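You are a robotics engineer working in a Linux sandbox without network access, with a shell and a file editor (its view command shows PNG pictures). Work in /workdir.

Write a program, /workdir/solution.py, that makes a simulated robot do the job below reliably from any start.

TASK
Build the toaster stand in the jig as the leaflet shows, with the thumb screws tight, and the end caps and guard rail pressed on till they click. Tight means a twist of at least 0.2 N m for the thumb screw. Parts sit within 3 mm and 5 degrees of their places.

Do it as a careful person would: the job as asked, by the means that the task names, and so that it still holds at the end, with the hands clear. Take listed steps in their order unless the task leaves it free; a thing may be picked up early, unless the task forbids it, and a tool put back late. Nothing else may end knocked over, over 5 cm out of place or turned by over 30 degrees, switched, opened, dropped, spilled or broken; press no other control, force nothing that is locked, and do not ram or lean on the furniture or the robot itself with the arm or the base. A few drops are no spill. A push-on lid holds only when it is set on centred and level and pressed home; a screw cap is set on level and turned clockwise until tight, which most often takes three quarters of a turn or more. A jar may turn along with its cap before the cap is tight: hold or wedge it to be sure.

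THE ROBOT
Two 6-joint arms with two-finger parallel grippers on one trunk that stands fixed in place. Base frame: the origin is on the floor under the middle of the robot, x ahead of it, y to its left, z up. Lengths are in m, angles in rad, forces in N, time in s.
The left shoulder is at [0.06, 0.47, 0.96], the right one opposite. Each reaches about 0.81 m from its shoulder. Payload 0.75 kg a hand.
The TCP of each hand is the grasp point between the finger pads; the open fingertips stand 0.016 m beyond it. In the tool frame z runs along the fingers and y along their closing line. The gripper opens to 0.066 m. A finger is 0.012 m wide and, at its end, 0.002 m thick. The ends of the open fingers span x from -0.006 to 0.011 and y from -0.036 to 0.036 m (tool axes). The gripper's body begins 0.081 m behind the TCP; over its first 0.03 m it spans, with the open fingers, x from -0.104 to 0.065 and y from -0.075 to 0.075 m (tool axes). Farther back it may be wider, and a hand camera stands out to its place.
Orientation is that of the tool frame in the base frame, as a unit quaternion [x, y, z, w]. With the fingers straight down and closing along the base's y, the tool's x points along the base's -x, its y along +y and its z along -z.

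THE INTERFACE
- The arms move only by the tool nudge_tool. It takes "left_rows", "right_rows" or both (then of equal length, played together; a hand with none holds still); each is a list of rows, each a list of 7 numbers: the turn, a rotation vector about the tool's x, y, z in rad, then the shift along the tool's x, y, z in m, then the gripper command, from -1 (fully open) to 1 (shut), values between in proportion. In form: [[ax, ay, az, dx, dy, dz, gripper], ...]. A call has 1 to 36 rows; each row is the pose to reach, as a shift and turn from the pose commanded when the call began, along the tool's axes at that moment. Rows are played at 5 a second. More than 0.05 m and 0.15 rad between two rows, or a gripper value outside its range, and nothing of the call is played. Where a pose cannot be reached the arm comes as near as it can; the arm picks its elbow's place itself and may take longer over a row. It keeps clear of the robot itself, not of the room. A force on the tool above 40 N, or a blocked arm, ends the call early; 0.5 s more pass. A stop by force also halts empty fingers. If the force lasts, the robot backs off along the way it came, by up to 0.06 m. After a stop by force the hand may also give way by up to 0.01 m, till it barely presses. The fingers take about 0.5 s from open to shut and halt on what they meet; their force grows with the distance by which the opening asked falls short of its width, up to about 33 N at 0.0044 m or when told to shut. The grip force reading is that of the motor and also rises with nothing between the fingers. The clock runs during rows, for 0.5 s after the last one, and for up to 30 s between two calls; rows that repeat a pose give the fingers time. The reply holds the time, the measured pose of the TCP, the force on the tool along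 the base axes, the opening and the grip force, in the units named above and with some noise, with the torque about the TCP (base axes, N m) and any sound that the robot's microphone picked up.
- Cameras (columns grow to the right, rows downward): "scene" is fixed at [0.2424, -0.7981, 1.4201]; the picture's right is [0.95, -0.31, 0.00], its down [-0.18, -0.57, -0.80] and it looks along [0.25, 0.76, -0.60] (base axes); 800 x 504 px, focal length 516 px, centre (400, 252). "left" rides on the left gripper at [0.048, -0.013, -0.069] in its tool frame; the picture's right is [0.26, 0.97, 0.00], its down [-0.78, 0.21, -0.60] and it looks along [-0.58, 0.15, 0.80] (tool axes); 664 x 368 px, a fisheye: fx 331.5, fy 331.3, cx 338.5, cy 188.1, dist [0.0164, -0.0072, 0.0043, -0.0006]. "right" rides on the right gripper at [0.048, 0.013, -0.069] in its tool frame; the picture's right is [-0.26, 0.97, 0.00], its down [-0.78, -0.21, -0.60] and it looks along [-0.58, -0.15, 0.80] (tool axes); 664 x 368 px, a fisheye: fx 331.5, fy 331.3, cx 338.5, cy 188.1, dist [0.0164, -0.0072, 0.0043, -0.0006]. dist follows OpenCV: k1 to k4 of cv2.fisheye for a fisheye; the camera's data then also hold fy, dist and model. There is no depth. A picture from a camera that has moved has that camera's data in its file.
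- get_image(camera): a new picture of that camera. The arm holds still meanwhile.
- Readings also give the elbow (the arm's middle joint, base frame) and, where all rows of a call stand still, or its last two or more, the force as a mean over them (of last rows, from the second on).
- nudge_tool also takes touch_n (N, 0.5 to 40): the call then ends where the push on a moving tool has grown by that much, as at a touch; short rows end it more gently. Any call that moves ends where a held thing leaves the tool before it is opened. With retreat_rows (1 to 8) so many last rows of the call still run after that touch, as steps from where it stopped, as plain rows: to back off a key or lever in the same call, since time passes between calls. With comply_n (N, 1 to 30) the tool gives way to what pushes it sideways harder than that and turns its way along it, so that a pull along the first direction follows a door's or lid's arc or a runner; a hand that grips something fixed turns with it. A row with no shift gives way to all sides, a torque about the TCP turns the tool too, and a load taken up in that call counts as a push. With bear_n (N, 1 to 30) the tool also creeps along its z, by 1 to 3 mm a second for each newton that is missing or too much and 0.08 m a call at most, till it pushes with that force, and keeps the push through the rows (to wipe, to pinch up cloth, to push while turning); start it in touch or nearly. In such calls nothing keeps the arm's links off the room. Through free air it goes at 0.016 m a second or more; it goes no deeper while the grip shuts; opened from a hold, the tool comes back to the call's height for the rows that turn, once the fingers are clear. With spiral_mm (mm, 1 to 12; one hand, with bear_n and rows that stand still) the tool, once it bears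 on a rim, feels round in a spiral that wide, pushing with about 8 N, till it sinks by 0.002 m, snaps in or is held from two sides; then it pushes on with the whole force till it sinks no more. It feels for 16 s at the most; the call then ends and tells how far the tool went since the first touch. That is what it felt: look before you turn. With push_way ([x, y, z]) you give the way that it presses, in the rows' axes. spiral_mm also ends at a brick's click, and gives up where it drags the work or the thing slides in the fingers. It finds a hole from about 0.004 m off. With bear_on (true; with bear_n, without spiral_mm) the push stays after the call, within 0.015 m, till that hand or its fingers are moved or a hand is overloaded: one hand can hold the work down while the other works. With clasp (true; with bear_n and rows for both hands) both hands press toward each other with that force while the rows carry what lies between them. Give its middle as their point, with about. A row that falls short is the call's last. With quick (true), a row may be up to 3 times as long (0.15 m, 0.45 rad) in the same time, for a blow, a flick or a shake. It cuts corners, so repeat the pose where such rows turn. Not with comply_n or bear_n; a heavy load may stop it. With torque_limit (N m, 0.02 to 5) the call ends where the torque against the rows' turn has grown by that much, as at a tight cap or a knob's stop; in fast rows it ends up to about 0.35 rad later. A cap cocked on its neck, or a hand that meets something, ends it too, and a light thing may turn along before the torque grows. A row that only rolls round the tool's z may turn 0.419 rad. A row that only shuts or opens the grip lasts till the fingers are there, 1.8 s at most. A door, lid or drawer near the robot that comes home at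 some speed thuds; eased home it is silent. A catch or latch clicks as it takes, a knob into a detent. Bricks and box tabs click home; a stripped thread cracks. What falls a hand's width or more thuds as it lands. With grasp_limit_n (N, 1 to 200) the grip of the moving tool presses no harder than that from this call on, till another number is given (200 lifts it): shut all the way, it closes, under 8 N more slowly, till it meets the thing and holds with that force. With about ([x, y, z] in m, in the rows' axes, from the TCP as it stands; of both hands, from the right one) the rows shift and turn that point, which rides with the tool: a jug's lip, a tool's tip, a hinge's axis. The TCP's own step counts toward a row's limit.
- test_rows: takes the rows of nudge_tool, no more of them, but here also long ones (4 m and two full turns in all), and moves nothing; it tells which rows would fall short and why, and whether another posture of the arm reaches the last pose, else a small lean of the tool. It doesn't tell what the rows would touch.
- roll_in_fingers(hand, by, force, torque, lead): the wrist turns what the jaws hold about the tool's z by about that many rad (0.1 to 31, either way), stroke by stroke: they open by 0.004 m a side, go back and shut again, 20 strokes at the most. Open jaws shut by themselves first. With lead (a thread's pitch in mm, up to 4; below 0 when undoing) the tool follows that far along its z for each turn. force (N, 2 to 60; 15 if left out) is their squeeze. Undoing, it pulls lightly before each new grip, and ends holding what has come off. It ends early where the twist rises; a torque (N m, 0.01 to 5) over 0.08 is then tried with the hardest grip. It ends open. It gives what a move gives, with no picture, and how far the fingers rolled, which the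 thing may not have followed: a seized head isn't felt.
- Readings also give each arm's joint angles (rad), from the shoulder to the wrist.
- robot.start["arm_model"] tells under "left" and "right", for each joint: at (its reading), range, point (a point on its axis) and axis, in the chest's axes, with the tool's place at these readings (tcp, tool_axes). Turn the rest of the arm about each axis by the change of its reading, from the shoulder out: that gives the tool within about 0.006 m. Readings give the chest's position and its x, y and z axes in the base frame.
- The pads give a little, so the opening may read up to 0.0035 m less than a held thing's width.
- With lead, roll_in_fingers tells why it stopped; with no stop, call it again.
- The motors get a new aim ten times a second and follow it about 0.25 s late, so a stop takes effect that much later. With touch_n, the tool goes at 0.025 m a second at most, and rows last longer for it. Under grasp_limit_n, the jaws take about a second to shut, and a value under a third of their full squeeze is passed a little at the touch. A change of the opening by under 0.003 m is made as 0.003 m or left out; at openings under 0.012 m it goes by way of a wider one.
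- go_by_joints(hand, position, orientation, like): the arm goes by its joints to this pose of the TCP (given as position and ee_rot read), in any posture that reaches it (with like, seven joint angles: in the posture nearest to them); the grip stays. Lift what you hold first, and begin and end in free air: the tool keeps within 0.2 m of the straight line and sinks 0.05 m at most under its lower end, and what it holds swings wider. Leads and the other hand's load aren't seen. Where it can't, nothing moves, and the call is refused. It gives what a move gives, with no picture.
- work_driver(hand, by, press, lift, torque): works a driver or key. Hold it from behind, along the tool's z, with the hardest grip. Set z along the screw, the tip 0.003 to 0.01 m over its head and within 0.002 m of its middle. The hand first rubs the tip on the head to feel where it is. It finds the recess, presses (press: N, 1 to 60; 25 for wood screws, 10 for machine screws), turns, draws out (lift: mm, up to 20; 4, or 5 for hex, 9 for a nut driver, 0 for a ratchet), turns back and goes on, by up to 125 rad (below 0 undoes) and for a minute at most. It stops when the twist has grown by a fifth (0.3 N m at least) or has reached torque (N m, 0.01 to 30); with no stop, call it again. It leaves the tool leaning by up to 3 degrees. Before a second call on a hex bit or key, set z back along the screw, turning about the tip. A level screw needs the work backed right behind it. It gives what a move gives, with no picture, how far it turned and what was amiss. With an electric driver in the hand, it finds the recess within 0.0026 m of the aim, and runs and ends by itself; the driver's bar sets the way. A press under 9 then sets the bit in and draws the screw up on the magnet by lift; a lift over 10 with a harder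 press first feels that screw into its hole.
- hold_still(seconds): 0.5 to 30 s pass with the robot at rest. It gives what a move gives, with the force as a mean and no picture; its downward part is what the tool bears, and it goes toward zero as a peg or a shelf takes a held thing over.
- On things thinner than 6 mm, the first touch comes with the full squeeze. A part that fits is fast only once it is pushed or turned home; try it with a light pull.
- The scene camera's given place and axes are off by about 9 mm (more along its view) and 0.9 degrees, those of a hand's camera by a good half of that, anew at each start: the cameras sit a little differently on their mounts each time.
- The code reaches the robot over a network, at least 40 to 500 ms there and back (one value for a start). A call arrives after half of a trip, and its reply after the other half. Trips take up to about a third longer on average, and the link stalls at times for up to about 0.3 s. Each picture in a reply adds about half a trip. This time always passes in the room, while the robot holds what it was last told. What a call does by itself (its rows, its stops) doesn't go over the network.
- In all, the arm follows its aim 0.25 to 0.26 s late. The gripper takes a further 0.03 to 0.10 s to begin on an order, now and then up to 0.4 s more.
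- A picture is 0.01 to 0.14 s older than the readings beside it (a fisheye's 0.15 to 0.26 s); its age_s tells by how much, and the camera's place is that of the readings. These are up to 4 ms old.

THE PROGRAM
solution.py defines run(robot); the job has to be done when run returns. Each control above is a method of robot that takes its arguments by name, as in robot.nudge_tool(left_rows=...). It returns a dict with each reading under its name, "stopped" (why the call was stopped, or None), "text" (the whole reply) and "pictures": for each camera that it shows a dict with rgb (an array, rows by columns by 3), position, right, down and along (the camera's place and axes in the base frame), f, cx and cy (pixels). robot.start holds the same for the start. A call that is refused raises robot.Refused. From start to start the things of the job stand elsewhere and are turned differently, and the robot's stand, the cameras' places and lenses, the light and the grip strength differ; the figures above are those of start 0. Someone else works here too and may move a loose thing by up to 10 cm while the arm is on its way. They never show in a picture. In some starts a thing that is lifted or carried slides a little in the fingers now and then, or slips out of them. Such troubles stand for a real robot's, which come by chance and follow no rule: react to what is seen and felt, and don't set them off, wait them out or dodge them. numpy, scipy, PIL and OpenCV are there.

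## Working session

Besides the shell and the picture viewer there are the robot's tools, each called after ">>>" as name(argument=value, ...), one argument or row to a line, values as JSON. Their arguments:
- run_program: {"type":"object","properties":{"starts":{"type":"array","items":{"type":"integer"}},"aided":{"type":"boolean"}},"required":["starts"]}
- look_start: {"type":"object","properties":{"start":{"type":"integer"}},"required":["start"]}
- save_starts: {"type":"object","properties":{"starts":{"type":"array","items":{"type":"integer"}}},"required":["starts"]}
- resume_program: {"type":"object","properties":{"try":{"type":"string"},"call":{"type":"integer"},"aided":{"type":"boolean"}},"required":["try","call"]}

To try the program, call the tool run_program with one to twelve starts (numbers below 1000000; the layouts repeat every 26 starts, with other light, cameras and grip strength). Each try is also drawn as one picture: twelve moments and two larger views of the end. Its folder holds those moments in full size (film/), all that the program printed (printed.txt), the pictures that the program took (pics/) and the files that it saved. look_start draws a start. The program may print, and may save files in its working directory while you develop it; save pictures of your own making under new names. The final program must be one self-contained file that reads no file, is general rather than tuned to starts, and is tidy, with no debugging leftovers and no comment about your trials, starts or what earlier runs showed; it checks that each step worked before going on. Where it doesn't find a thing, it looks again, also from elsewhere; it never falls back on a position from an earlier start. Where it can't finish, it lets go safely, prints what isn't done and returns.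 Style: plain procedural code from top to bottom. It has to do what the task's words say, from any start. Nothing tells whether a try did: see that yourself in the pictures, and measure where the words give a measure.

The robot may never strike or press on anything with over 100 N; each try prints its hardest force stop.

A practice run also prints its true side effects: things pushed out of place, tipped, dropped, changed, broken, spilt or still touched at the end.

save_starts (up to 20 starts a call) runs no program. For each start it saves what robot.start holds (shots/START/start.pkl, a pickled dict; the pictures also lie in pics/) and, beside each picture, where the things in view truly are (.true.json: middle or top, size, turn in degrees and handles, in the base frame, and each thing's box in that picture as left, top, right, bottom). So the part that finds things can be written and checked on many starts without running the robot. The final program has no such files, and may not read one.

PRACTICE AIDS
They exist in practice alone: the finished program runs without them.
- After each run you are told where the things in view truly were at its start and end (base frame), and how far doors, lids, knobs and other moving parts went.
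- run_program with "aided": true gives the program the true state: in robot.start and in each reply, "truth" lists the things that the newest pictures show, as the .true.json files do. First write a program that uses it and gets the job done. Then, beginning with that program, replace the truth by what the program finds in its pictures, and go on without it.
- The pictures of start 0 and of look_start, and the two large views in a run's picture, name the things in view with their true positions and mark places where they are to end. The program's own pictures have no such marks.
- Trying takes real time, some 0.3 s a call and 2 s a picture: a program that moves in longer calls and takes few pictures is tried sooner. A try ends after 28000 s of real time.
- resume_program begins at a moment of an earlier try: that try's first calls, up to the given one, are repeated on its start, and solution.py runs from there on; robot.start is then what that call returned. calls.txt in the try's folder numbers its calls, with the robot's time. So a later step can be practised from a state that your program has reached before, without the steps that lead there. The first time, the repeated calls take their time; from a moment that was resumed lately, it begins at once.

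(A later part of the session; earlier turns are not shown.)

```bash
cd /workdir; ls; wc -l src/*.py
```

```text
__pycache__
ba0.py
ba1.pkl
ba1.py
ba2.py
build.py
clean.py
dev.py
devx.py
fake.py
final.py
fing.pkl
fing.py
fing2.py
geom.py
kin1.py
kin2.py
lg.py
pics
runs
sheet.py
shots
solution.py
src
src_bak1
start0
t1.py
t10.py
t11.py
t12.py
t13.py
t14.py
t15.py
t16.py
t17.py
t18.py
t19.py
t2.py
t20.py
t3.py
t4.py
t5.py
t6.py
t7.py
t8.py
t9.py
tr.py
v
   250 src/a_base.py
   130 src/b_forms.py
   253 src/c_vision.py
   125 src/d_arms.py
   254 src/e_world.py
   218 src/f_plan.py
   151 src/g_move.py
    80 src/h_look.py
   254 src/i_find.py
   243 src/j_grasp.py
    64 src/k_seats.py
   324 src/l_hands.py
   169 src/m_fasten.py
   174 src/z_job.py
  2689 total
```

```bash
cd /workdir; cat src/a_base.py src/b_forms.py
```

```text
import itertools
import os

os.environ.setdefault("OPENBLAS_NUM_THREADS", "1")

from types import SimpleNamespace as Record

import cv2
import numpy as np
from scipy.spatial.distance import cdist
from scipy.spatial.transform import Rotation

cv2.setNumThreads(1)

MM = 0.001
DEG = np.pi / 180
HANDS = ("left", "right")
X, Y, Z = np.eye(3)
RANDOM = np.random.default_rng(0)
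def trace(*a): pass  #D
def mark_point(*a): pass  #D


# ---------------------------------------------------------------- poses

def unit(v):
    v = np.asarray(v, float)
    return v / np.maximum(np.linalg.norm(v, axis=-1, keepdims=True), 1e-12)


def norm(v):
    return float(np.linalg.norm(v))


def skew(v):
    return np.array([[0, -v[2], v[1]], [v[2], 0, -v[0]], [-v[1], v[0], 0.0]])


def turn(rotvec):
    return cv2.Rodrigues(np.asarray(rotvec, float))[0]


def rotvec_of(R):
    return Rotation.from_matrix(R).as_rotvec()


def pose(p=(0, 0, 0), R=None):
    T = np.eye(4)
    T[:3, 3] = p
    if R is not None:
        T[:3, :3] = R
    return T


def inverse(T):
    return np.linalg.inv(T)


def carry(T, points):
    return np.asarray(points, float) @ T[:3, :3].T + T[:3, 3]


def shifted(T, shift):
    return pose(T[:3, 3] + shift, T[:3, :3])


def turned(T, rotvec, about=None):
    """T turned in the base frame about a point, by default its own origin."""
    about = T[:3, 3] if about is None else np.asarray(about)
    R = turn(rotvec)
    return pose(about + R @ (T[:3, 3] - about), R @ T[:3, :3])


def moved(T, step):
    """T after a step: a turn about its origin and a shift, in the base frame."""
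    return pose(T[:3, 3] + step[3:], turn(step[:3]) @ T[:3, :3])


def step_between(A, B):
    return np.concatenate([rotvec_of(B[:3, :3] @ A[:3, :3].T), B[:3, 3] - A[:3, 3]])


def step_at(source, target):
    """Matrix that restates a small step about one point as a step about another."""
    M = np.eye(6)
    M[3:, :3] = -skew(np.asarray(target) - source)
    return M


def both(R):
    M = np.zeros((6, 6))
    M[:3, :3] = M[3:, 3:] = R
    return M


def yaw_of(T):
    return float(np.arctan2(T[1, 0], T[0, 0]))


def axes_from(z, y):
    """Axes with this z, and with y as near to the given one as it can be."""
    z = unit(z)
    x = unit(np.cross(y, z))
    return np.column_stack([x, np.cross(z, x), z])


def any_axes(z):
    return axes_from(z, Y if abs(unit(z)[1]) < 0.9 else X)


# ---------------------------------------------------------------- shapes (sizes in mm)

def loft(bottom, top, tone):
    """Convex piece between two outlines with the same number of corners."""
    n = len(bottom)
    corners = np.vstack([bottom, top]).astype(float) * MM
    faces = [list(range(n)), list(range(n, 2 * n))]
    faces += [[i, (i + 1) % n, n + (i + 1) % n, n + i] for i in range(n)]
    middle = corners.mean(0)
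    planes = []
    for face in faces:
        c = corners[face] - corners[face].mean(0)
        normal = unit(np.cross(c, np.roll(c, -1, 0)).sum(0))
        normal *= np.sign(normal @ (corners[face].mean(0) - middle))
        planes.append([*normal, (corners[face] @ normal).mean()])
    planes = np.array(planes)
    edges = []
    for i in range(n):
        j = (i + 1) % n
        edges += [(i, j, 0, 2 + i), (n + i, n + j, 1, 2 + i), (i, n + i, 2 + (i - 1) % n, 2 + i)]
    lines = [(corners[a], corners[b], planes[f, :3], planes[g, :3]) for a, b, f, g in edges]
    return Record(corners=corners, planes=planes, lines=lines, tone=tone, rounding=0.0, smooth=False)


def oblong(x, y, half_x, half_y, z):
    return [(x + a * half_x, y + b * half_y, z) for a, b in ((-1, -1), (1, -1), (1, 1), (-1, 1))]


def box(x, y, half_x, half_y, low, high, tone):
    return loft(oblong(x, y, half_x, half_y, low), oblong(x, y, half_x, half_y, high), tone)


def circle(centre, radius, axis=Z, n=20):
    a = np.arange(n) * 2 * np.pi / n
    return np.asarray(centre) + radius * np.column_stack([np.cos(a), np.sin(a), 0 * a]) @ any_axes(axis).T


def rod(a, b, radius, tone, end_radius=None, n=20):
    axis = np.subtract(b, a)
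    piece = loft(circle(a, radius, axis, n), circle(b, end_radius or radius, axis, n), tone)
    piece.rounding, piece.smooth = radius * MM if norm(axis[:2]) == 0 else 0.0, tone != "brass"
    return piece


def mark(outline, normal=Z, closed=True):
    """Outline drawn on a face, such as the rim of a hole."""
    c = np.asarray(outline, float) * MM
    lines = [(a, b, normal, normal) for a, b in zip(c, np.roll(c, -1, 0) if closed else c[1:])]
    return Record(corners=c, planes=None, lines=lines, tone="mark", smooth=False)


TONES = ("mark", "dark", "orange", "teal", "brass", "white", "steel", "wood", "plain")
TONE_WEIGHTS = np.array([0, 0.7, 4, 2, 1, 0.5, 0, 0.7, 0])


def scattered(points, count):
    """Some of the points, as far from each other as can be."""
    chosen, gaps = [], np.linalg.norm(points - points.mean(0), axis=1)
    for _ in range(count):
        chosen.append(points[gaps.argmax()])
        gaps = np.minimum(gaps if len(chosen) > 1 else 9, np.linalg.norm(points - chosen[-1], axis=1))
    return np.array(chosen, np.float32)


def shape(pieces, pitch=1.0):
    """Points along the edges of the pieces, and the planes that bound them."""
    solids = [p for p in pieces if p.planes is not None]
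    rows = []
    for piece in pieces:
        own = []
        for a, b, left, right in piece.lines if piece.tone != "plain" else []:
            n = max(1, int(norm(b - a) / (pitch * MM) + 0.4))
            at = a + (np.arange(n)[:, None] + 0.5) / n * (b - a)
            rest = [*unit(b - a), *left, *right, norm(b - a) / n, TONES.index(piece.tone),
                    piece.smooth or 0.8 < left @ right < 0.999]
            own.append(np.hstack([at, np.tile(rest, (n, 1))]))
        if own:
            own = np.vstack(own)
            for other in solids:
                if other is not piece and piece.planes is not None:
                    inside = (own[:, :3] @ other.planes[:, :3].T < other.planes[:, 3] - 0.02 * MM).all(1)
                    own = own[~inside]
            rows.append(own)
    rows = np.vstack(rows) if rows else np.zeros((0, 15))
    planes = np.zeros((len(solids), 12, 4))
    for i, piece in enumerate(solids):
        sides = len(piece.planes) - 2
        kept = [0, 1] + [2 + k * sides // 10 for k in range(10)]
        planes[i] = piece.planes[kept]
    middles = np.array([p.corners.mean(0) for p in solids])
    radii = np.array([np.linalg.norm(p.corners - m, axis=1).max() for p, m in zip(solids, middles)])
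    corners = np.vstack([p.corners for p in pieces])
    boxes = np.array([[*(p.corners.min(0) + p.corners.max(0)) / 2, *np.ptp(p.corners, axis=0) / 2, p.rounding] for p in solids])
    centre = np.average(boxes[:, :3], 0, boxes[:, 3:6].prod(1)) if solids else None
    return Record(points=rows[:, :3], tangents=rows[:, 3:6], left=rows[:, 6:9], right=rows[:, 9:12],
                  pitch=rows[:, 12], tone=rows[:, 13].astype(int), smooth=rows[:, 14] > 0,
                  rank=(np.arange(len(rows)) * 0.618034) % 1, planes=planes, middles=middles, radii=radii, centre=centre,
                  corners=corners, boxes=boxes.astype(np.float32), low=corners.min(0), high=corners.max(0),
                  balls=np.pad(scattered(rows[:, :3], 100), ((0, 0), (0, 1))) if len(rows) else None)


def placed_planes(form, T):
    normals = form.planes[..., :3] @ T[:3, :3].T
    return np.concatenate([normals, form.planes[..., 3:] + (normals @ T[:3, 3])[..., None]], -1)


def gather(placed):
    """The convex pieces of several placed shapes in one record."""
    if not placed:
        return Record(planes=np.zeros((0, 12, 4)), middles=np.zeros((0, 3)), radii=np.zeros(0))
    return Record(planes=np.concatenate([placed_planes(f, T) for f, T in placed]),
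                  middles=np.vstack([carry(T, f.middles) for f, T in placed]),
                  radii=np.concatenate([f.radii for f, _ in placed]))


def joined(*records):
    return Record(**{name: np.concatenate([getattr(record, name) for record in records]) for name in vars(records[0])})


def crossings(eye, rays, length, pieces, margin):
    """How far each ray goes before it enters a piece, grown by the margin; its length if it enters none."""
    to = pieces.middles - eye
    along = rays @ to.T
    reach = pieces.radii + max(margin, 0) * 3
    near = ((to ** 2).sum(1) - along ** 2 < reach ** 2) & (along - reach < length[:, None]) & (along > -reach)
    i, k = np.nonzero(near)
    room = (pieces.planes[..., 3] + margin - pieces.planes[..., :3] @ eye)[k]
    rate = np.einsum("nfc,nc->nf", pieces.planes[k, :, :3], rays[i])
    at = room / np.where(np.abs(rate) < 1e-9, 1e-9, rate)
    enter = np.where(rate <= -1e-9, at, 0).max(1)
    leave = np.where(rate > -1e-9, at, 9).min(1)
    out = length.copy()
    np.minimum.at(out, i[enter < leave], enter[enter < leave])
    return out


def hidden(eye, points, pieces, margin):
    """Which points lie behind a piece, grown by the margin, as seen from the eye."""
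    length = np.linalg.norm(points - eye, axis=1)
    return crossings(eye, unit(points - eye), length, pieces, margin) < length - 0.5 * MM - 2 * max(margin, 0)


# ---------------------------------------------------------------- the things (sizes in mm, z up)

TABLE = 0.74
SIDES = (-1, 1)
POST_X, FRAME_Y = 102.5, 140
BRACE_X = (60, 0, -60)
SCREW_X = 45
BUSH_X, BUSH_Y = 77, 100
POCKET_X, POCKET_PITCH = -98.3, 50


def wire(path, radius, tone="steel"):
    return [rod(a, b, radius, tone) for a, b in zip(path, path[1:])]


def jig_pieces():
    pieces = [box(0, 0, 125, 170, 0, 12, "steel")]
    for x in SIDES:
        for y in SIDES:
            pieces += [box(x * POST_X, y * FRAME_Y, 14, 14, 12, 48, "orange"),
                       mark(oblong(x * POST_X, y * FRAME_Y, 10.2, 10.2, 48))]
    return pieces


def frame_pieces():
    """The posts stand on z = 0 and the tabs point along y."""
    pieces = [box(x * POST_X, 0, 7.5, 7.5, 0, 205, "dark") for x in SIDES]
    pieces += [box(0, 0, 96, 7.47, low, low + 15, "dark") for low in (46, 155)]
    for x in BRACE_X:
        pieces += [box(x, 16.7, 8, 9.3, 46, 49, "dark"), rod((x, 20, 49), (x, 20, 62), 3, "steel"),
                   rod((x, 20, 62), (x, 20, 67), 3, "steel", 1)]
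    pieces += [rod((0, 0, 170), (0, 0, 177), 4, "steel"), rod((0, 0, 177), (0, 0, 182), 4, "steel", 1.3)]
    return pieces + [mark(circle((x * SCREW_X, 0, 170), 3.3)) for x in SIDES]


def brace_pieces():
    return [box(0, 0, 129, 7.5, -7.5, 7.5, "dark")] + [mark(circle((x * 120, 0, 7.5), 3.5)) for x in SIDES]


def shelf_pieces():
    """The pockets are on the side of -x."""
    pieces = [box(0, 0, 91.9, 167.9, 0.1, 4, "dark")]
    for side in SIDES:
        pieces += [box(side * 91, 0, 1, 168, 0, 18, "dark"), box(0, side * 167, 91.97, 1, 0, 18, "dark"),
                   rod((BUSH_X, side * BUSH_Y, 4), (BUSH_X, side * BUSH_Y, 17), 5.7, "steel")]
        pieces += [mark(circle((x * SCREW_X, side * FRAME_Y, 4), 3.8 if x else 4.4)) for x in (-1, 0, 1)]
    for k in range(-2, 3):
        pieces += [box(POCKET_X, k * POCKET_PITCH, 6.3, 8.5, 4, 18, "steel"),
                   mark(oblong(POCKET_X, k * POCKET_PITCH, 4.4, 6.6, 18))]
    return pieces


def screw_pieces():
    """The collar's underside is at z = 0."""
    return [rod((0, 0, 15), (0, 0, 27), 12.6, "brass"), rod((0, 0, 0), (0, 0, 15), 7, "steel"),
            rod((0, 0, -12), (0, 0, 0), 3, "steel")]


def rail_pieces():
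    bend = [(88 + 12 * np.cos(a), 0, 49 + 12 * np.sin(a)) for a in np.linspace(0, np.pi / 2, 4)]
    half = [(100, 0, 0)] + bend
    return wire(half + [(-x, y, z) for x, y, z in half[::-1]], 3)


def hook_pieces():
    """The tab hangs from the origin; the wire is on the side of -x."""
    bend = [(-21 + 10 * np.cos(a), 0, -32 - 10 * np.sin(a)) for a in np.linspace(0, np.pi, 7)]
    return [box(-5, 0, 9.6, 6.9, 0, 13, "white"), box(0, 0, 2.7, 5.1, -16.5, 0, "white"),
            *wire([(-11, 0, 0), *bend, (-31, 0, -24)], 1.5)]


def frame_tray_pieces():
    pieces = [box(0, 30.5, 150, 134.5, 0, 8.3, "wood")]
    for x in SIDES:
        pieces += [box(x * POST_X, y, 14, 14, 8.3, 28, "wood") for y in (-9, -74)]
        pieces.append(box(x * 80, 98, 4, 55, 8.3, 16.5, "wood"))
    return pieces


def shelf_tray_pieces():
    bushes = [rod((x * BUSH_Y, 143, 8.3), (x * BUSH_Y, 143, 29), 8, "wood") for x in SIDES]
    return [box(0, 28, 175, 135, 0, 8.3, "wood")] + bushes


def small_tray_pieces():
    pieces = [box(32, 0, 55, 175, 0, 8.3, "wood"), box(81.5, 0, 4, 125, 8.3, 58.5, "wood")]
    pieces += [box(71.2, k * POCKET_PITCH, 6.3, 8.5, 44.5, 58.5, "wood") for k in range(-2, 3)]
    return pieces + [rod((0, 153 - 46.3 * k, 8.3), (0, 153 - 46.3 * k, 22.7), 10, "wood") for k in range(4)]


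def finger_pieces(side):
    """One finger in the tool's axes, with its tip at y = 0."""
    sections = [(16, -0.3, 9.4, 0, 2.1), (-37, -18.6, 19.8, 5.3, 24), (-41, -20, 26, 5.7, 26),
                (-50, -23, 29.5, 6, 28), (-81, -25, 24, 6, 34)]
    rings = [oblong((a + b) / 2, side * (c + d) / 2, (b - a) / 2, (d - c) / 2, z) for z, a, b, c, d in sections]
    return [loft(a, b, "plain") for a, b in zip(rings, rings[1:])]


def finger_lines(side):
    """The edges of a finger that its own camera sees."""
    lines = [((9.7, 3, 13.4), (18.2, 20.6, -28)), ((8, 0.1, 16), (1.2, 0, 16)), ((-0.9, 0.2, 14.2), (-19.3, 5.1, -39)),
             ((4.1, 2.2, -5.6), (10.6, 5.4, -38.2)), ((1.8, 2.2, -5.9), (-8.9, 5.1, -36.3))]
    return [mark(np.multiply(line, (1, side, 1)), unit(X - Z), closed=False) for line in lines]


def hand_pieces():
    return [box(0, 0, 30, 75, -108, -81, "plain"), box(0, 0, 28, 32, -215, -108, "plain"),
            box(-80, 0, 24, 22, -132, -86, "plain"), box(-45, 0, 20, 22, -135, -105, "plain")]


FORMS = {
    "jig": shape(jig_pieces(), 1.5),
    "frame": shape(frame_pieces(), 1.5),
    "brace": shape(brace_pieces(), 1.5),
    "shelf": shape(shelf_pieces(), 1.5),
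    "screw": shape(screw_pieces(), 0.8),
    "cap": shape([box(0, 0, 10.9, 10.9, 0, 18, "teal"), mark(oblong(0, 0, 8, 8, 0), -Z)], 0.8),
    "rail": shape(rail_pieces(), 1.5),
    "hook": shape(hook_pieces(), 0.8),
    "frame tray": shape(frame_tray_pieces(), 2),
    "shelf tray": shape(shelf_tray_pieces(), 2),
    "small tray": shape(small_tray_pieces(), 2),
    "stand": shape([box(0, 0, 180, 600, 0, 840, "plain")] + [box(60, y * 470, 75, 75, 840, 1000, "plain") for y in SIDES]),
    "hand": shape(hand_pieces()),
    "link": shape([box(0, 0, 32, 32, -10, 300, "plain")]),
}
FINGER_HULLS = {side: shape(finger_pieces(side)) for side in SIDES}
FINGER_LINES = {side: shape(finger_lines(side), 0.5) for side in SIDES}
```

```bash
cd /workdir; cat src/c_vision.py src/d_arms.py
```

```text
# ---------------------------------------------------------------- pictures

MAPS, NUMBERS = {}, itertools.count()


def project(view, local):
    """Pixels of points given in the camera's frame."""
    if view.dist is None:
        flat = local[..., :2] / np.maximum(local[..., 2:], 1e-3)
    else:
        r = np.sqrt(local[..., :1] ** 2 + local[..., 1:2] ** 2) + 1e-9
        angle = np.arctan2(r, local[..., 2:])
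        a2 = np.minimum(angle, 1.4) ** 2
        k = view.dist.tolist()
        flat = local[..., :2] * (angle / r * (1 + a2 * (k[0] + a2 * (k[1] + a2 * (k[2] + a2 * k[3])))))
    return flat * view.focal.astype(flat.dtype) + view.centre.astype(flat.dtype)


def pixels_of(view, points):
    return project(view, (np.asarray(points) - view.pose[:3, 3]) @ view.pose[:3, :3])


def rays_of(view, pixels):
    flat = (np.atleast_2d(pixels).astype(float) - view.centre) / view.focal
    if view.dist is None:
        local = unit(np.column_stack([flat, np.ones(len(flat))]))
    else:
        r = np.maximum(np.linalg.norm(flat, axis=1), 1e-9)
        angle, k = r.copy(), view.dist
        for _ in range(4):
            a2 = angle ** 2
            angle = r / (1 + a2 * (k[0] + a2 * (k[1] + a2 * (k[2] + a2 * k[3]))))
        local = np.column_stack([flat * (np.sin(angle) / r)[:, None], np.cos(angle)])
    return local @ view.pose[:3, :3].T


def in_picture(view, pixels, border=3):
    h, w = view.rgb.shape[:2]
    inside = (pixels > border).all(-1) & (pixels[..., 0] < w - 1 - border) & (pixels[..., 1] < h - 1 - border)
    if view.dist is not None:
        inside &= np.linalg.norm((pixels - view.centre) / view.focal, axis=-1) < 1.06
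    return inside


def read_at(image, pixels):
    shape_in = pixels.shape[:-1]
    flat = pixels.reshape(-1, 2).astype(np.float32)
    count = len(flat)
    flat = np.vstack([flat, np.zeros((-count % 512 + 512, 2), np.float32)]).reshape(-1, 512, 2)
    out = cv2.remap(image, flat, None, cv2.INTER_LINEAR, borderMode=cv2.BORDER_REPLICATE)
    return out.reshape(-1, *image.shape[2:])[:count].reshape(*shape_in, *image.shape[2:])


def make_view(camera, picture):
    fisheye = picture.get("model") == "fisheye"
    view = Record(camera=camera, rgb=np.asarray(picture["rgb"]), number=next(NUMBERS),
                  focal=np.array([picture["f"], picture.get("fy", picture["f"])], float),
                  centre=np.array([picture["cx"], picture["cy"]], float),
                  dist=np.array(picture["dist"], float) if fisheye else None,
                  pose=pose(picture["position"], axes_from(picture["along"], picture["down"])))
    if not fisheye:
        view.centre -= 0.5
    return view


def kept(make):
    """Keep the latest maps that a function has made of pictures."""
    def fetch(view, *details):
        key = (make, view.number, *details)
        MAPS[key] = MAPS.pop(key) if key in MAPS else make(view, *details)
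        while sum(maps.nbytes for maps in MAPS.values()) > 100e6:
            del MAPS[next(iter(MAPS))]
        return MAPS[key]
    return fetch


def packed(maps, blur=0):
    """Maps in hundredths; blurred ones need only every second pixel."""
    return np.array([np.round((m[::2, ::2] if blur > 1 else m) * 100).astype(np.int8) for m in maps])


def blurred(image, blur):
    return cv2.GaussianBlur(image.astype(np.float32), (0, 0), blur)


@kept
def image_of(view):
    return blurred(view.rgb, 0.7)


def contrast(slope, level):
    """Edge strength from 0 to 1; the same step counts for more in the dark."""
    power = (slope ** 2).mean(-1)
    return power / (power + (0.9 + 0.022 * level) ** 2)


def ramp(value, low, high):
    return np.clip((value - low) / (high - low), 0, 1)


@kept
def thin_edges(view):
    """For eight directions, the strength of the edges that run that way, in hundredths."""
    image = image_of(view)
    gx, gy = (cv2.Sobel(image, cv2.CV_32F, a, 1 - a, scale=1 / 8) for a in (1, 0))
    xx, yy, xy = (cv2.transform(product, np.full((1, 3), 1 / 3)) for product in (gx * gx, gy * gy, gx * gy))
    angle, size = 0.5 * np.arctan2(2 * xy, xx - yy), np.sqrt(xx + yy)
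    grid = np.stack(np.meshgrid(np.arange(size.shape[1]), np.arange(size.shape[0])), -1).astype(np.float32)
    way = np.stack([np.cos(angle), np.sin(angle)], -1)
    ridge = size > 0.5
    for sign in SIDES:
        ridge &= size >= cv2.remap(size, grid + sign * way, None, cv2.INTER_LINEAR)
    strength = contrast(size[ridge, None] * 0.7, image[ridge].mean(-1))
    maps = np.zeros((8, *size.shape), np.int8)
    maps[:, ridge] = packed(strength * np.cos(angle[ridge] - np.arange(8)[:, None] * np.pi / 8) ** 16)
    return maps


@kept
def edge_maps(view, blur):
    """For eight directions, how near each pixel is to an edge that runs that way; about 0 on average."""
    near = [np.minimum(blurred(thin, blur) * 0.025 * blur, 1) for thin in thin_edges(view)]
    return packed((m - 0.7 * cv2.blur(m, (int(8 * blur + 9),) * 2) for m in near), blur)


@kept
def tone_maps(view, blur):
    """For each tone, how well each pixel has it; steel has no colour and is known by its edges."""
    if blur:
        return packed((blurred(m, blur) / 100 for m in tone_maps(view, 0)), blur)
    image = blurred(view.rgb, 1)
    level, logs = cv2.transform(image, np.full((1, 3), 1 / 3)), np.log(image + 8)
    red, yellow = logs[..., 0] - logs[..., 1], logs[..., 1] - logs[..., 2]
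    few = np.stack([red, yellow, level], -1)[::5, ::5].reshape(-1, 3)
    few = few[few[:, 2] >= np.percentile(few[:, 2], 60)]
    colour = np.hypot(few[:, 0], few[:, 1])
    pale = np.median(few[colour <= max(0.2, np.percentile(colour, 20))], 0)
    red, yellow, level = red - pale[0], yellow - pale[1], level / max(pale[2], 1)
    lit, colour = ramp(level, 0.12, 0.2), np.hypot(red, yellow)
    edges = np.minimum(blurred(thin_edges(view).sum(0), 2) / 32, 1)
    maps = {"dark": ramp(level, 0.62, 0.42) * ramp(colour, 0.32, 0.2),
            "orange": ramp(red, 0.27, 0.37) * ramp(yellow, 0.15, 0.3) * lit,
            "teal": ramp(red, -0.15, -0.3) * lit,
            "brass": ramp(yellow - 1.6 * np.maximum(red, 0.05), 0.08, 0.18) * lit,
            "white": ramp(colour, 0.2, 0.1) * ramp(level, 0.45, 0.65) * np.minimum(blurred(edges, 5) * 4, 1),
            "steel": edges,
            "wood": ramp(red, 0.04, 0.1) * ramp(red, 0.34, 0.27) * ramp(yellow, 0.1, 0.18) * lit}
    return packed(maps.get(tone, 0 * level) for tone in TONES)


def look_up(make, view, blur, layer, pixels):
    maps, pixels = make(view, blur), pixels / 2 if blur > 1 else pixels
    u = np.clip(pixels[..., 0] + 0.5, 0, maps.shape[2] - 1).astype(np.int32)
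    v = np.clip(pixels[..., 1] + 0.5, 0, maps.shape[1] - 1).astype(np.int32)
    return maps.ravel()[(layer * maps.shape[1] + v) * maps.shape[2] + u] * np.float32(0.01)


def outline(view, form, T, blockers=None, fingers=None, spacing=3.0, hulls=True):
    """The visible edge points of a placed shape, with their pixels and how these move with it."""
    eye = view.pose[:3, 3]
    to = form.points - carry(inverse(T), eye)
    distance = np.linalg.norm(to, axis=1)
    left, right = (to * form.left).sum(1) / distance, (to * form.right).sum(1) / distance
    rim = left * right < 0
    keep = rim | ((left < -0.05) & (right < -0.05) & ~form.smooth)
    across = np.linalg.norm(np.cross(to, form.tangents), axis=1) / distance
    keep &= form.rank < form.pitch * across / distance * view.focal[0] / spacing
    index = np.nonzero(keep)[0]
    points = carry(T, form.points[index])
    local = (points - eye) @ view.pose[:3, :3]
    pixels = project(view, local)
    keep = in_picture(view, pixels) & (local[:, 2] > 0.01)
    for pieces, margin in ((blockers, -0.15 * MM), (fingers, 0.8 * MM)):
        if pieces is not None and keep.any():
            keep[keep] = ~hidden(eye, points[keep], pieces, margin)
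    index, points, local, pixels = index[keep], points[keep], local[keep], pixels[keep]
    slope = np.stack([project(view, local + 1e-5 * axis) - pixels for axis in view.pose[:3, :3]], -1) / 1e-5
    along = unit(np.einsum("nij,nj->ni", slope, form.tangents[index] @ T[:3, :3].T))
    normal = np.column_stack([-along[:, 1], along[:, 0]])
    outward = np.einsum("nij,nj->ni", slope, (form.left + form.right)[index] @ T[:3, :3].T)
    normal *= np.where((normal * outward).sum(1) < 0, -1, 1)[:, None]
    lever = (points - T[:3, 3])[:, None, :]
    motion = np.concatenate([np.cross(lever, slope), slope], -1)
    return Record(index=index, points=points, pixels=pixels, normal=normal, motion=motion, slope=slope,
                  rate=np.einsum("ni,nij->nj", normal, motion), rim=rim[index], tone=form.tone[index])


def find_edges(view, line, reach):
    """For each point of an outline the few strongest edges across it: their offsets and strengths."""
    offsets = np.arange(-reach - 1, reach + 1.25, 0.5)
    along = np.column_stack([-line.normal[:, 1], line.normal[:, 0]])[:, None]
    at = line.pixels[:, None] + offsets[None, :, None] * line.normal[:, None]
    colours = sum(read_at(image_of(view), at + side * along) for side in (-1, 0, 1)) / 3
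    slope = colours[:, 2:] - colours[:, :-2]
    size = np.sqrt((slope ** 2).mean(-1))
    strength = contrast(slope, colours[:, 1:-1].mean(-1))
    dark = (line.tone == TONES.index("dark")) & line.rim
    strength *= np.where(dark[:, None] & (slope.sum(-1) < 0), 0.25, 1)
    coloured = TONE_WEIGHTS[line.tone] > 1
    inside = look_up(tone_maps, view, 0, line.tone[:, None], at[:, 1:-1] - 2.5 * line.normal[:, None]) if coloured.any() else 0
    strength *= np.where(coloured[:, None], 0.15 + 0.85 * inside, 1)
    before, middle, after = size[:, :-2], size[:, 1:-1], size[:, 2:]
    strength = np.where((middle >= before) & (middle > after), strength[:, 1:-1], 0)
    place = offsets[2:-2] + 0.25 * (before - after) / np.minimum(before - 2 * middle + after, -1e-6)
    best = np.argsort(-strength, 1)[:, :4]
    line.found = np.clip(np.take_along_axis(place, best, 1), -reach - 1, reach + 1)
    line.strength = np.take_along_axis(strength, best, 1)


def pull_of(line, shift, blur):
    """Where the edges near each point draw it, and how firmly."""
    near = line.strength * np.exp(-0.5 * ((line.found - shift[:, None]) / blur) ** 2)
    total = near.sum(1)
    return (near * line.found).sum(1) / np.maximum(total, 1e-9), total / (total + 0.25)


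def map_score(view, line, pixels, blur):
    layer = np.round(np.arctan2(line.normal[:, 1], line.normal[:, 0]) / (np.pi / 8)).astype(int) % 8
    score = look_up(edge_maps, view, blur, layer, pixels) @ np.where(line.rim, 1.0, 0.6)
    weight = TONE_WEIGHTS[line.tone] * line.rim
    pixels, across, tone = pixels[:, weight > 0], (blur + 1) * line.normal[weight > 0], line.tone[weight > 0]
    inside, outside = (look_up(tone_maps, view, blur, tone, pixels + side * across) for side in SIDES)
    return score + (inside - 0.6 * outside) @ weight[weight > 0]


def search(sights, spread, count=1500):
    """The step, drawn from a spread, that lays the outlines best on their pictures' edges.

    A sight is a view, an outline and the matrix that maps the step to that outline's own step.
    """
    sights = [(view, line, line.motion @ M) for view, line, M in sights if len(line.index)]
    if not sights:
        return np.zeros(len(spread))
    values, vectors = np.linalg.eigh(spread)
    root = vectors * np.sqrt(np.maximum(values, 0))
    moves = [(motion @ root).astype(np.float32) for _, _, motion in sights]
    every = np.concatenate(moves).reshape(-1, len(spread))
    sizes, ways = np.linalg.eigh(every.T @ every / len(every) * 2)
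    sizes = np.sqrt(np.maximum(sizes, 1e-9))
    total = sum(len(line.index) for _, line, _ in sights)
    tries = np.vstack([np.zeros(len(spread)), RANDOM.normal(size=(count, len(spread))) * 1.2])
    blurs = [b for b in (8, 4, 2) if b < sizes.max() * 0.7] + [2, 1, 1]
    for blur in blurs:
        score = -0.5 * (tries ** 2).sum(1) * (0.01 * total + 0.3)
        for (view, line, _), move in zip(sights, moves):
            pixels = line.pixels.astype(np.float32) + np.tensordot(tries.astype(np.float32), move, (1, 2))
            score += map_score(view, line, pixels, blur)
        best = tries[np.argsort(-score)[:count // 40]]
        jitter = RANDOM.normal(size=(count // 2, len(spread))) * np.minimum(0.6, 0.6 * blur / sizes) @ ways.T
        tries = np.vstack([best, best[(RANDOM.random(count // 2) ** 2 * len(best)).astype(int)] + jitter])
    return root @ best[0]


# ---------------------------------------------------------------- the arms

LOW = np.array([-3.0, -1.7, 0.42, -2.6, 0.15, -3.0])
HIGH = np.array([3.0, 1.24, 3.05, 2.6, 2.16, 3.0])
UPPER_ARM = np.array([0.0596, 0, 0.3])
FOREARM, HAND_LENGTH = 0.3, 0.2


def spin(angle, axis):
    """Turns by one or many angles about y (axis 1) or z (axis 2)."""
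    R = np.zeros(np.shape(angle) + (3, 3))
    i, j = (axis + 1) % 3, (axis + 2) % 3
    R[..., axis, axis] = 1
    R[..., i, i] = R[..., j, j] = np.cos(angle)
    R[..., j, i] = np.sin(angle)
    R[..., i, j] = -np.sin(angle)
    return R


def chain(arm, q, shoulder):
    """The links of an arm for one or many sets of joint angles."""
    q = np.asarray(q)
    upper = spin(arm.sign * q[..., 0], 2) @ spin(q[..., 1], 1)
    fore = upper @ spin(q[..., 2], 1)
    bent = fore @ spin(arm.sign * q[..., 3], 2) @ spin(q[..., 4], 1)
    elbow = shoulder + upper @ UPPER_ARM
    wrist = elbow + FOREARM * fore[..., 2]
    tool = np.zeros(q.shape[:-1] + (4, 4))
    tool[..., :3, :3] = bent @ spin(arm.sign * q[..., 5], 2)
    tool[..., :3, 3] = wrist + HAND_LENGTH * bent[..., 2]
    tool[..., 3, 3] = 1
    axes = [arm.sign * Z + 0 * elbow, upper[..., 1], upper[..., 1], arm.sign * fore[..., 2], bent[..., 1],
            arm.sign * bent[..., 2]]
    points = [shoulder + 0 * elbow] * 2 + [elbow] + [wrist] * 3
    return Record(upper=upper, fore=fore, shoulder=shoulder, elbow=elbow, wrist=wrist, tool=tool,
                  axes=np.stack(axes, -2), points=np.stack(points, -2))


def joint_rates(links):
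    """How the tool turns and shifts with each joint."""
    return np.vstack([links.axes.T, np.cross(links.axes, links.tool[:3, 3] - links.points).T])


def joints_for(arm, T, shoulder):
    """Joint angles for one or many poses of the tool; a pose out of reach gets a negative elbow angle."""
    w = T[..., :3, 3] - HAND_LENGTH * T[..., :3, 2] - shoulder
    upper = norm(UPPER_ARM)
    cosine = ((w ** 2).sum(-1) - upper ** 2 - FOREARM ** 2) / (2 * upper * FOREARM)
    bend = np.arccos(np.clip(cosine, -1, 1))
    crook = np.arctan2(UPPER_ARM[0], UPPER_ARM[2])
    waist = np.arctan2(w[..., 1], w[..., 0])
    lean = np.arctan2(np.hypot(w[..., 0], w[..., 1]), w[..., 2]) - crook
    lean -= np.arctan2(FOREARM * np.sin(bend), upper + FOREARM * np.cos(bend))
    M = np.swapaxes(spin(waist, 2) @ spin(lean + bend + crook, 1), -1, -2) @ T[..., :3, :3]
    return np.stack([arm.sign * waist, lean, np.where(cosine > 1, 1 - cosine, bend + crook),
                     arm.sign * np.arctan2(M[..., 1, 2], M[..., 0, 2]), np.arccos(np.clip(M[..., 2, 2], -1, 1)),
                     arm.sign * np.arctan2(M[..., 2, 1], -M[..., 2, 0])], -1)


def weight_torques(links, load):
    """The torques that the links' weights and a load at the fingers put on the joints."""
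    along = links.tool[..., :3, 2]
    masses = [(1, 0.79, links.shoulder + 0.68 * (links.elbow - links.shoulder)),
              (2, 0.73, links.elbow + 0.63 * (links.wrist - links.elbow)),
              (4, 0.76, links.wrist + 0.09 * along), (4, load, links.tool[..., :3, 3])]
    total = 0
    for last, mass, centre in masses:
        lever = np.cross(centre[..., None, :] - links.points, -Z)
        total = total + 9.81 * mass * (lever * links.axes).sum(-1) * (np.arange(6) <= last)
    return total


# The errors of an arm: offsets of its joints, their give under weight, the shift of its shoulder,
# and a small turn and shift of the tool that fades and comes anew as the arm moves.
OFFSETS, GIVE, SHIFT, DRIFT = slice(0, 6), slice(6, 12), slice(12, 15), slice(15, 21)
DRIFT_SIZE = np.array([0.15 * DEG] * 3 + [0.7 * MM] * 3)
ERROR_SIZE = np.concatenate([np.array([1.2, 1, 1.2, 2.5, 2.5, 3]) * DEG, np.array([0, 0.1, 0.2, 0.3, 0.3, 0]) * DEG,
                             [7 * MM] * 3, DRIFT_SIZE])


def load_of(arm):
    return arm.held.mass * arm.borne if arm.held else 0.0


def joint_errors(arm, q):
    return arm.errors[OFFSETS] + arm.errors[GIVE] * weight_torques(chain(arm, q, arm.shoulder), load_of(arm))


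def true_shoulder(arm):
    return arm.shoulder + arm.errors[SHIFT]


def true_links(arm, q=None):
    """The links where they truly are at these readings of the joints, by default the present ones."""
    q = arm.q if q is None else q
    links = chain(arm, q + joint_errors(arm, q), true_shoulder(arm))
    links.tool[..., :3, :3] = turn(arm.errors[DRIFT][:3]) @ links.tool[..., :3, :3]
    links.tool[..., :3, 3] += arm.errors[DRIFT][3:]
    return links


def readings_for(arm, T):
    """The readings of the joints at which the tool truly has these poses."""
    T = np.array(T)
    T[..., :3, :3] = turn(-arm.errors[DRIFT][:3]) @ T[..., :3, :3]
    T[..., :3, 3] -= arm.errors[DRIFT][3:]
    q = joints_for(arm, T, true_shoulder(arm))
    return q - joint_errors(arm, q)


def leeway(q):
    """How far joint angles are from the nearest limit; negative beyond it."""
    return np.minimum(q - LOW, HIGH - q).min(-1)


def read_joints(arm, reading):
    """The joint angles, made sharper by the finer readings of the tool's pose."""
    q = np.delete(reading[arm.name + "_joint angles"], 2).astype(float)
    links = chain(arm, q, arm.shoulder)
    tool = pose(reading[arm.name + "_position"], Rotation.from_quat(reading[arm.name + "_ee_rot"]).as_matrix())
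    weight = np.array([1.0] * 3 + [7.0] * 3)
    rates = joint_rates(links) * weight[:, None]
    return q + np.linalg.solve(rates.T @ rates + np.eye(6), rates.T @ (weight * step_between(links.tool, tool)))
```

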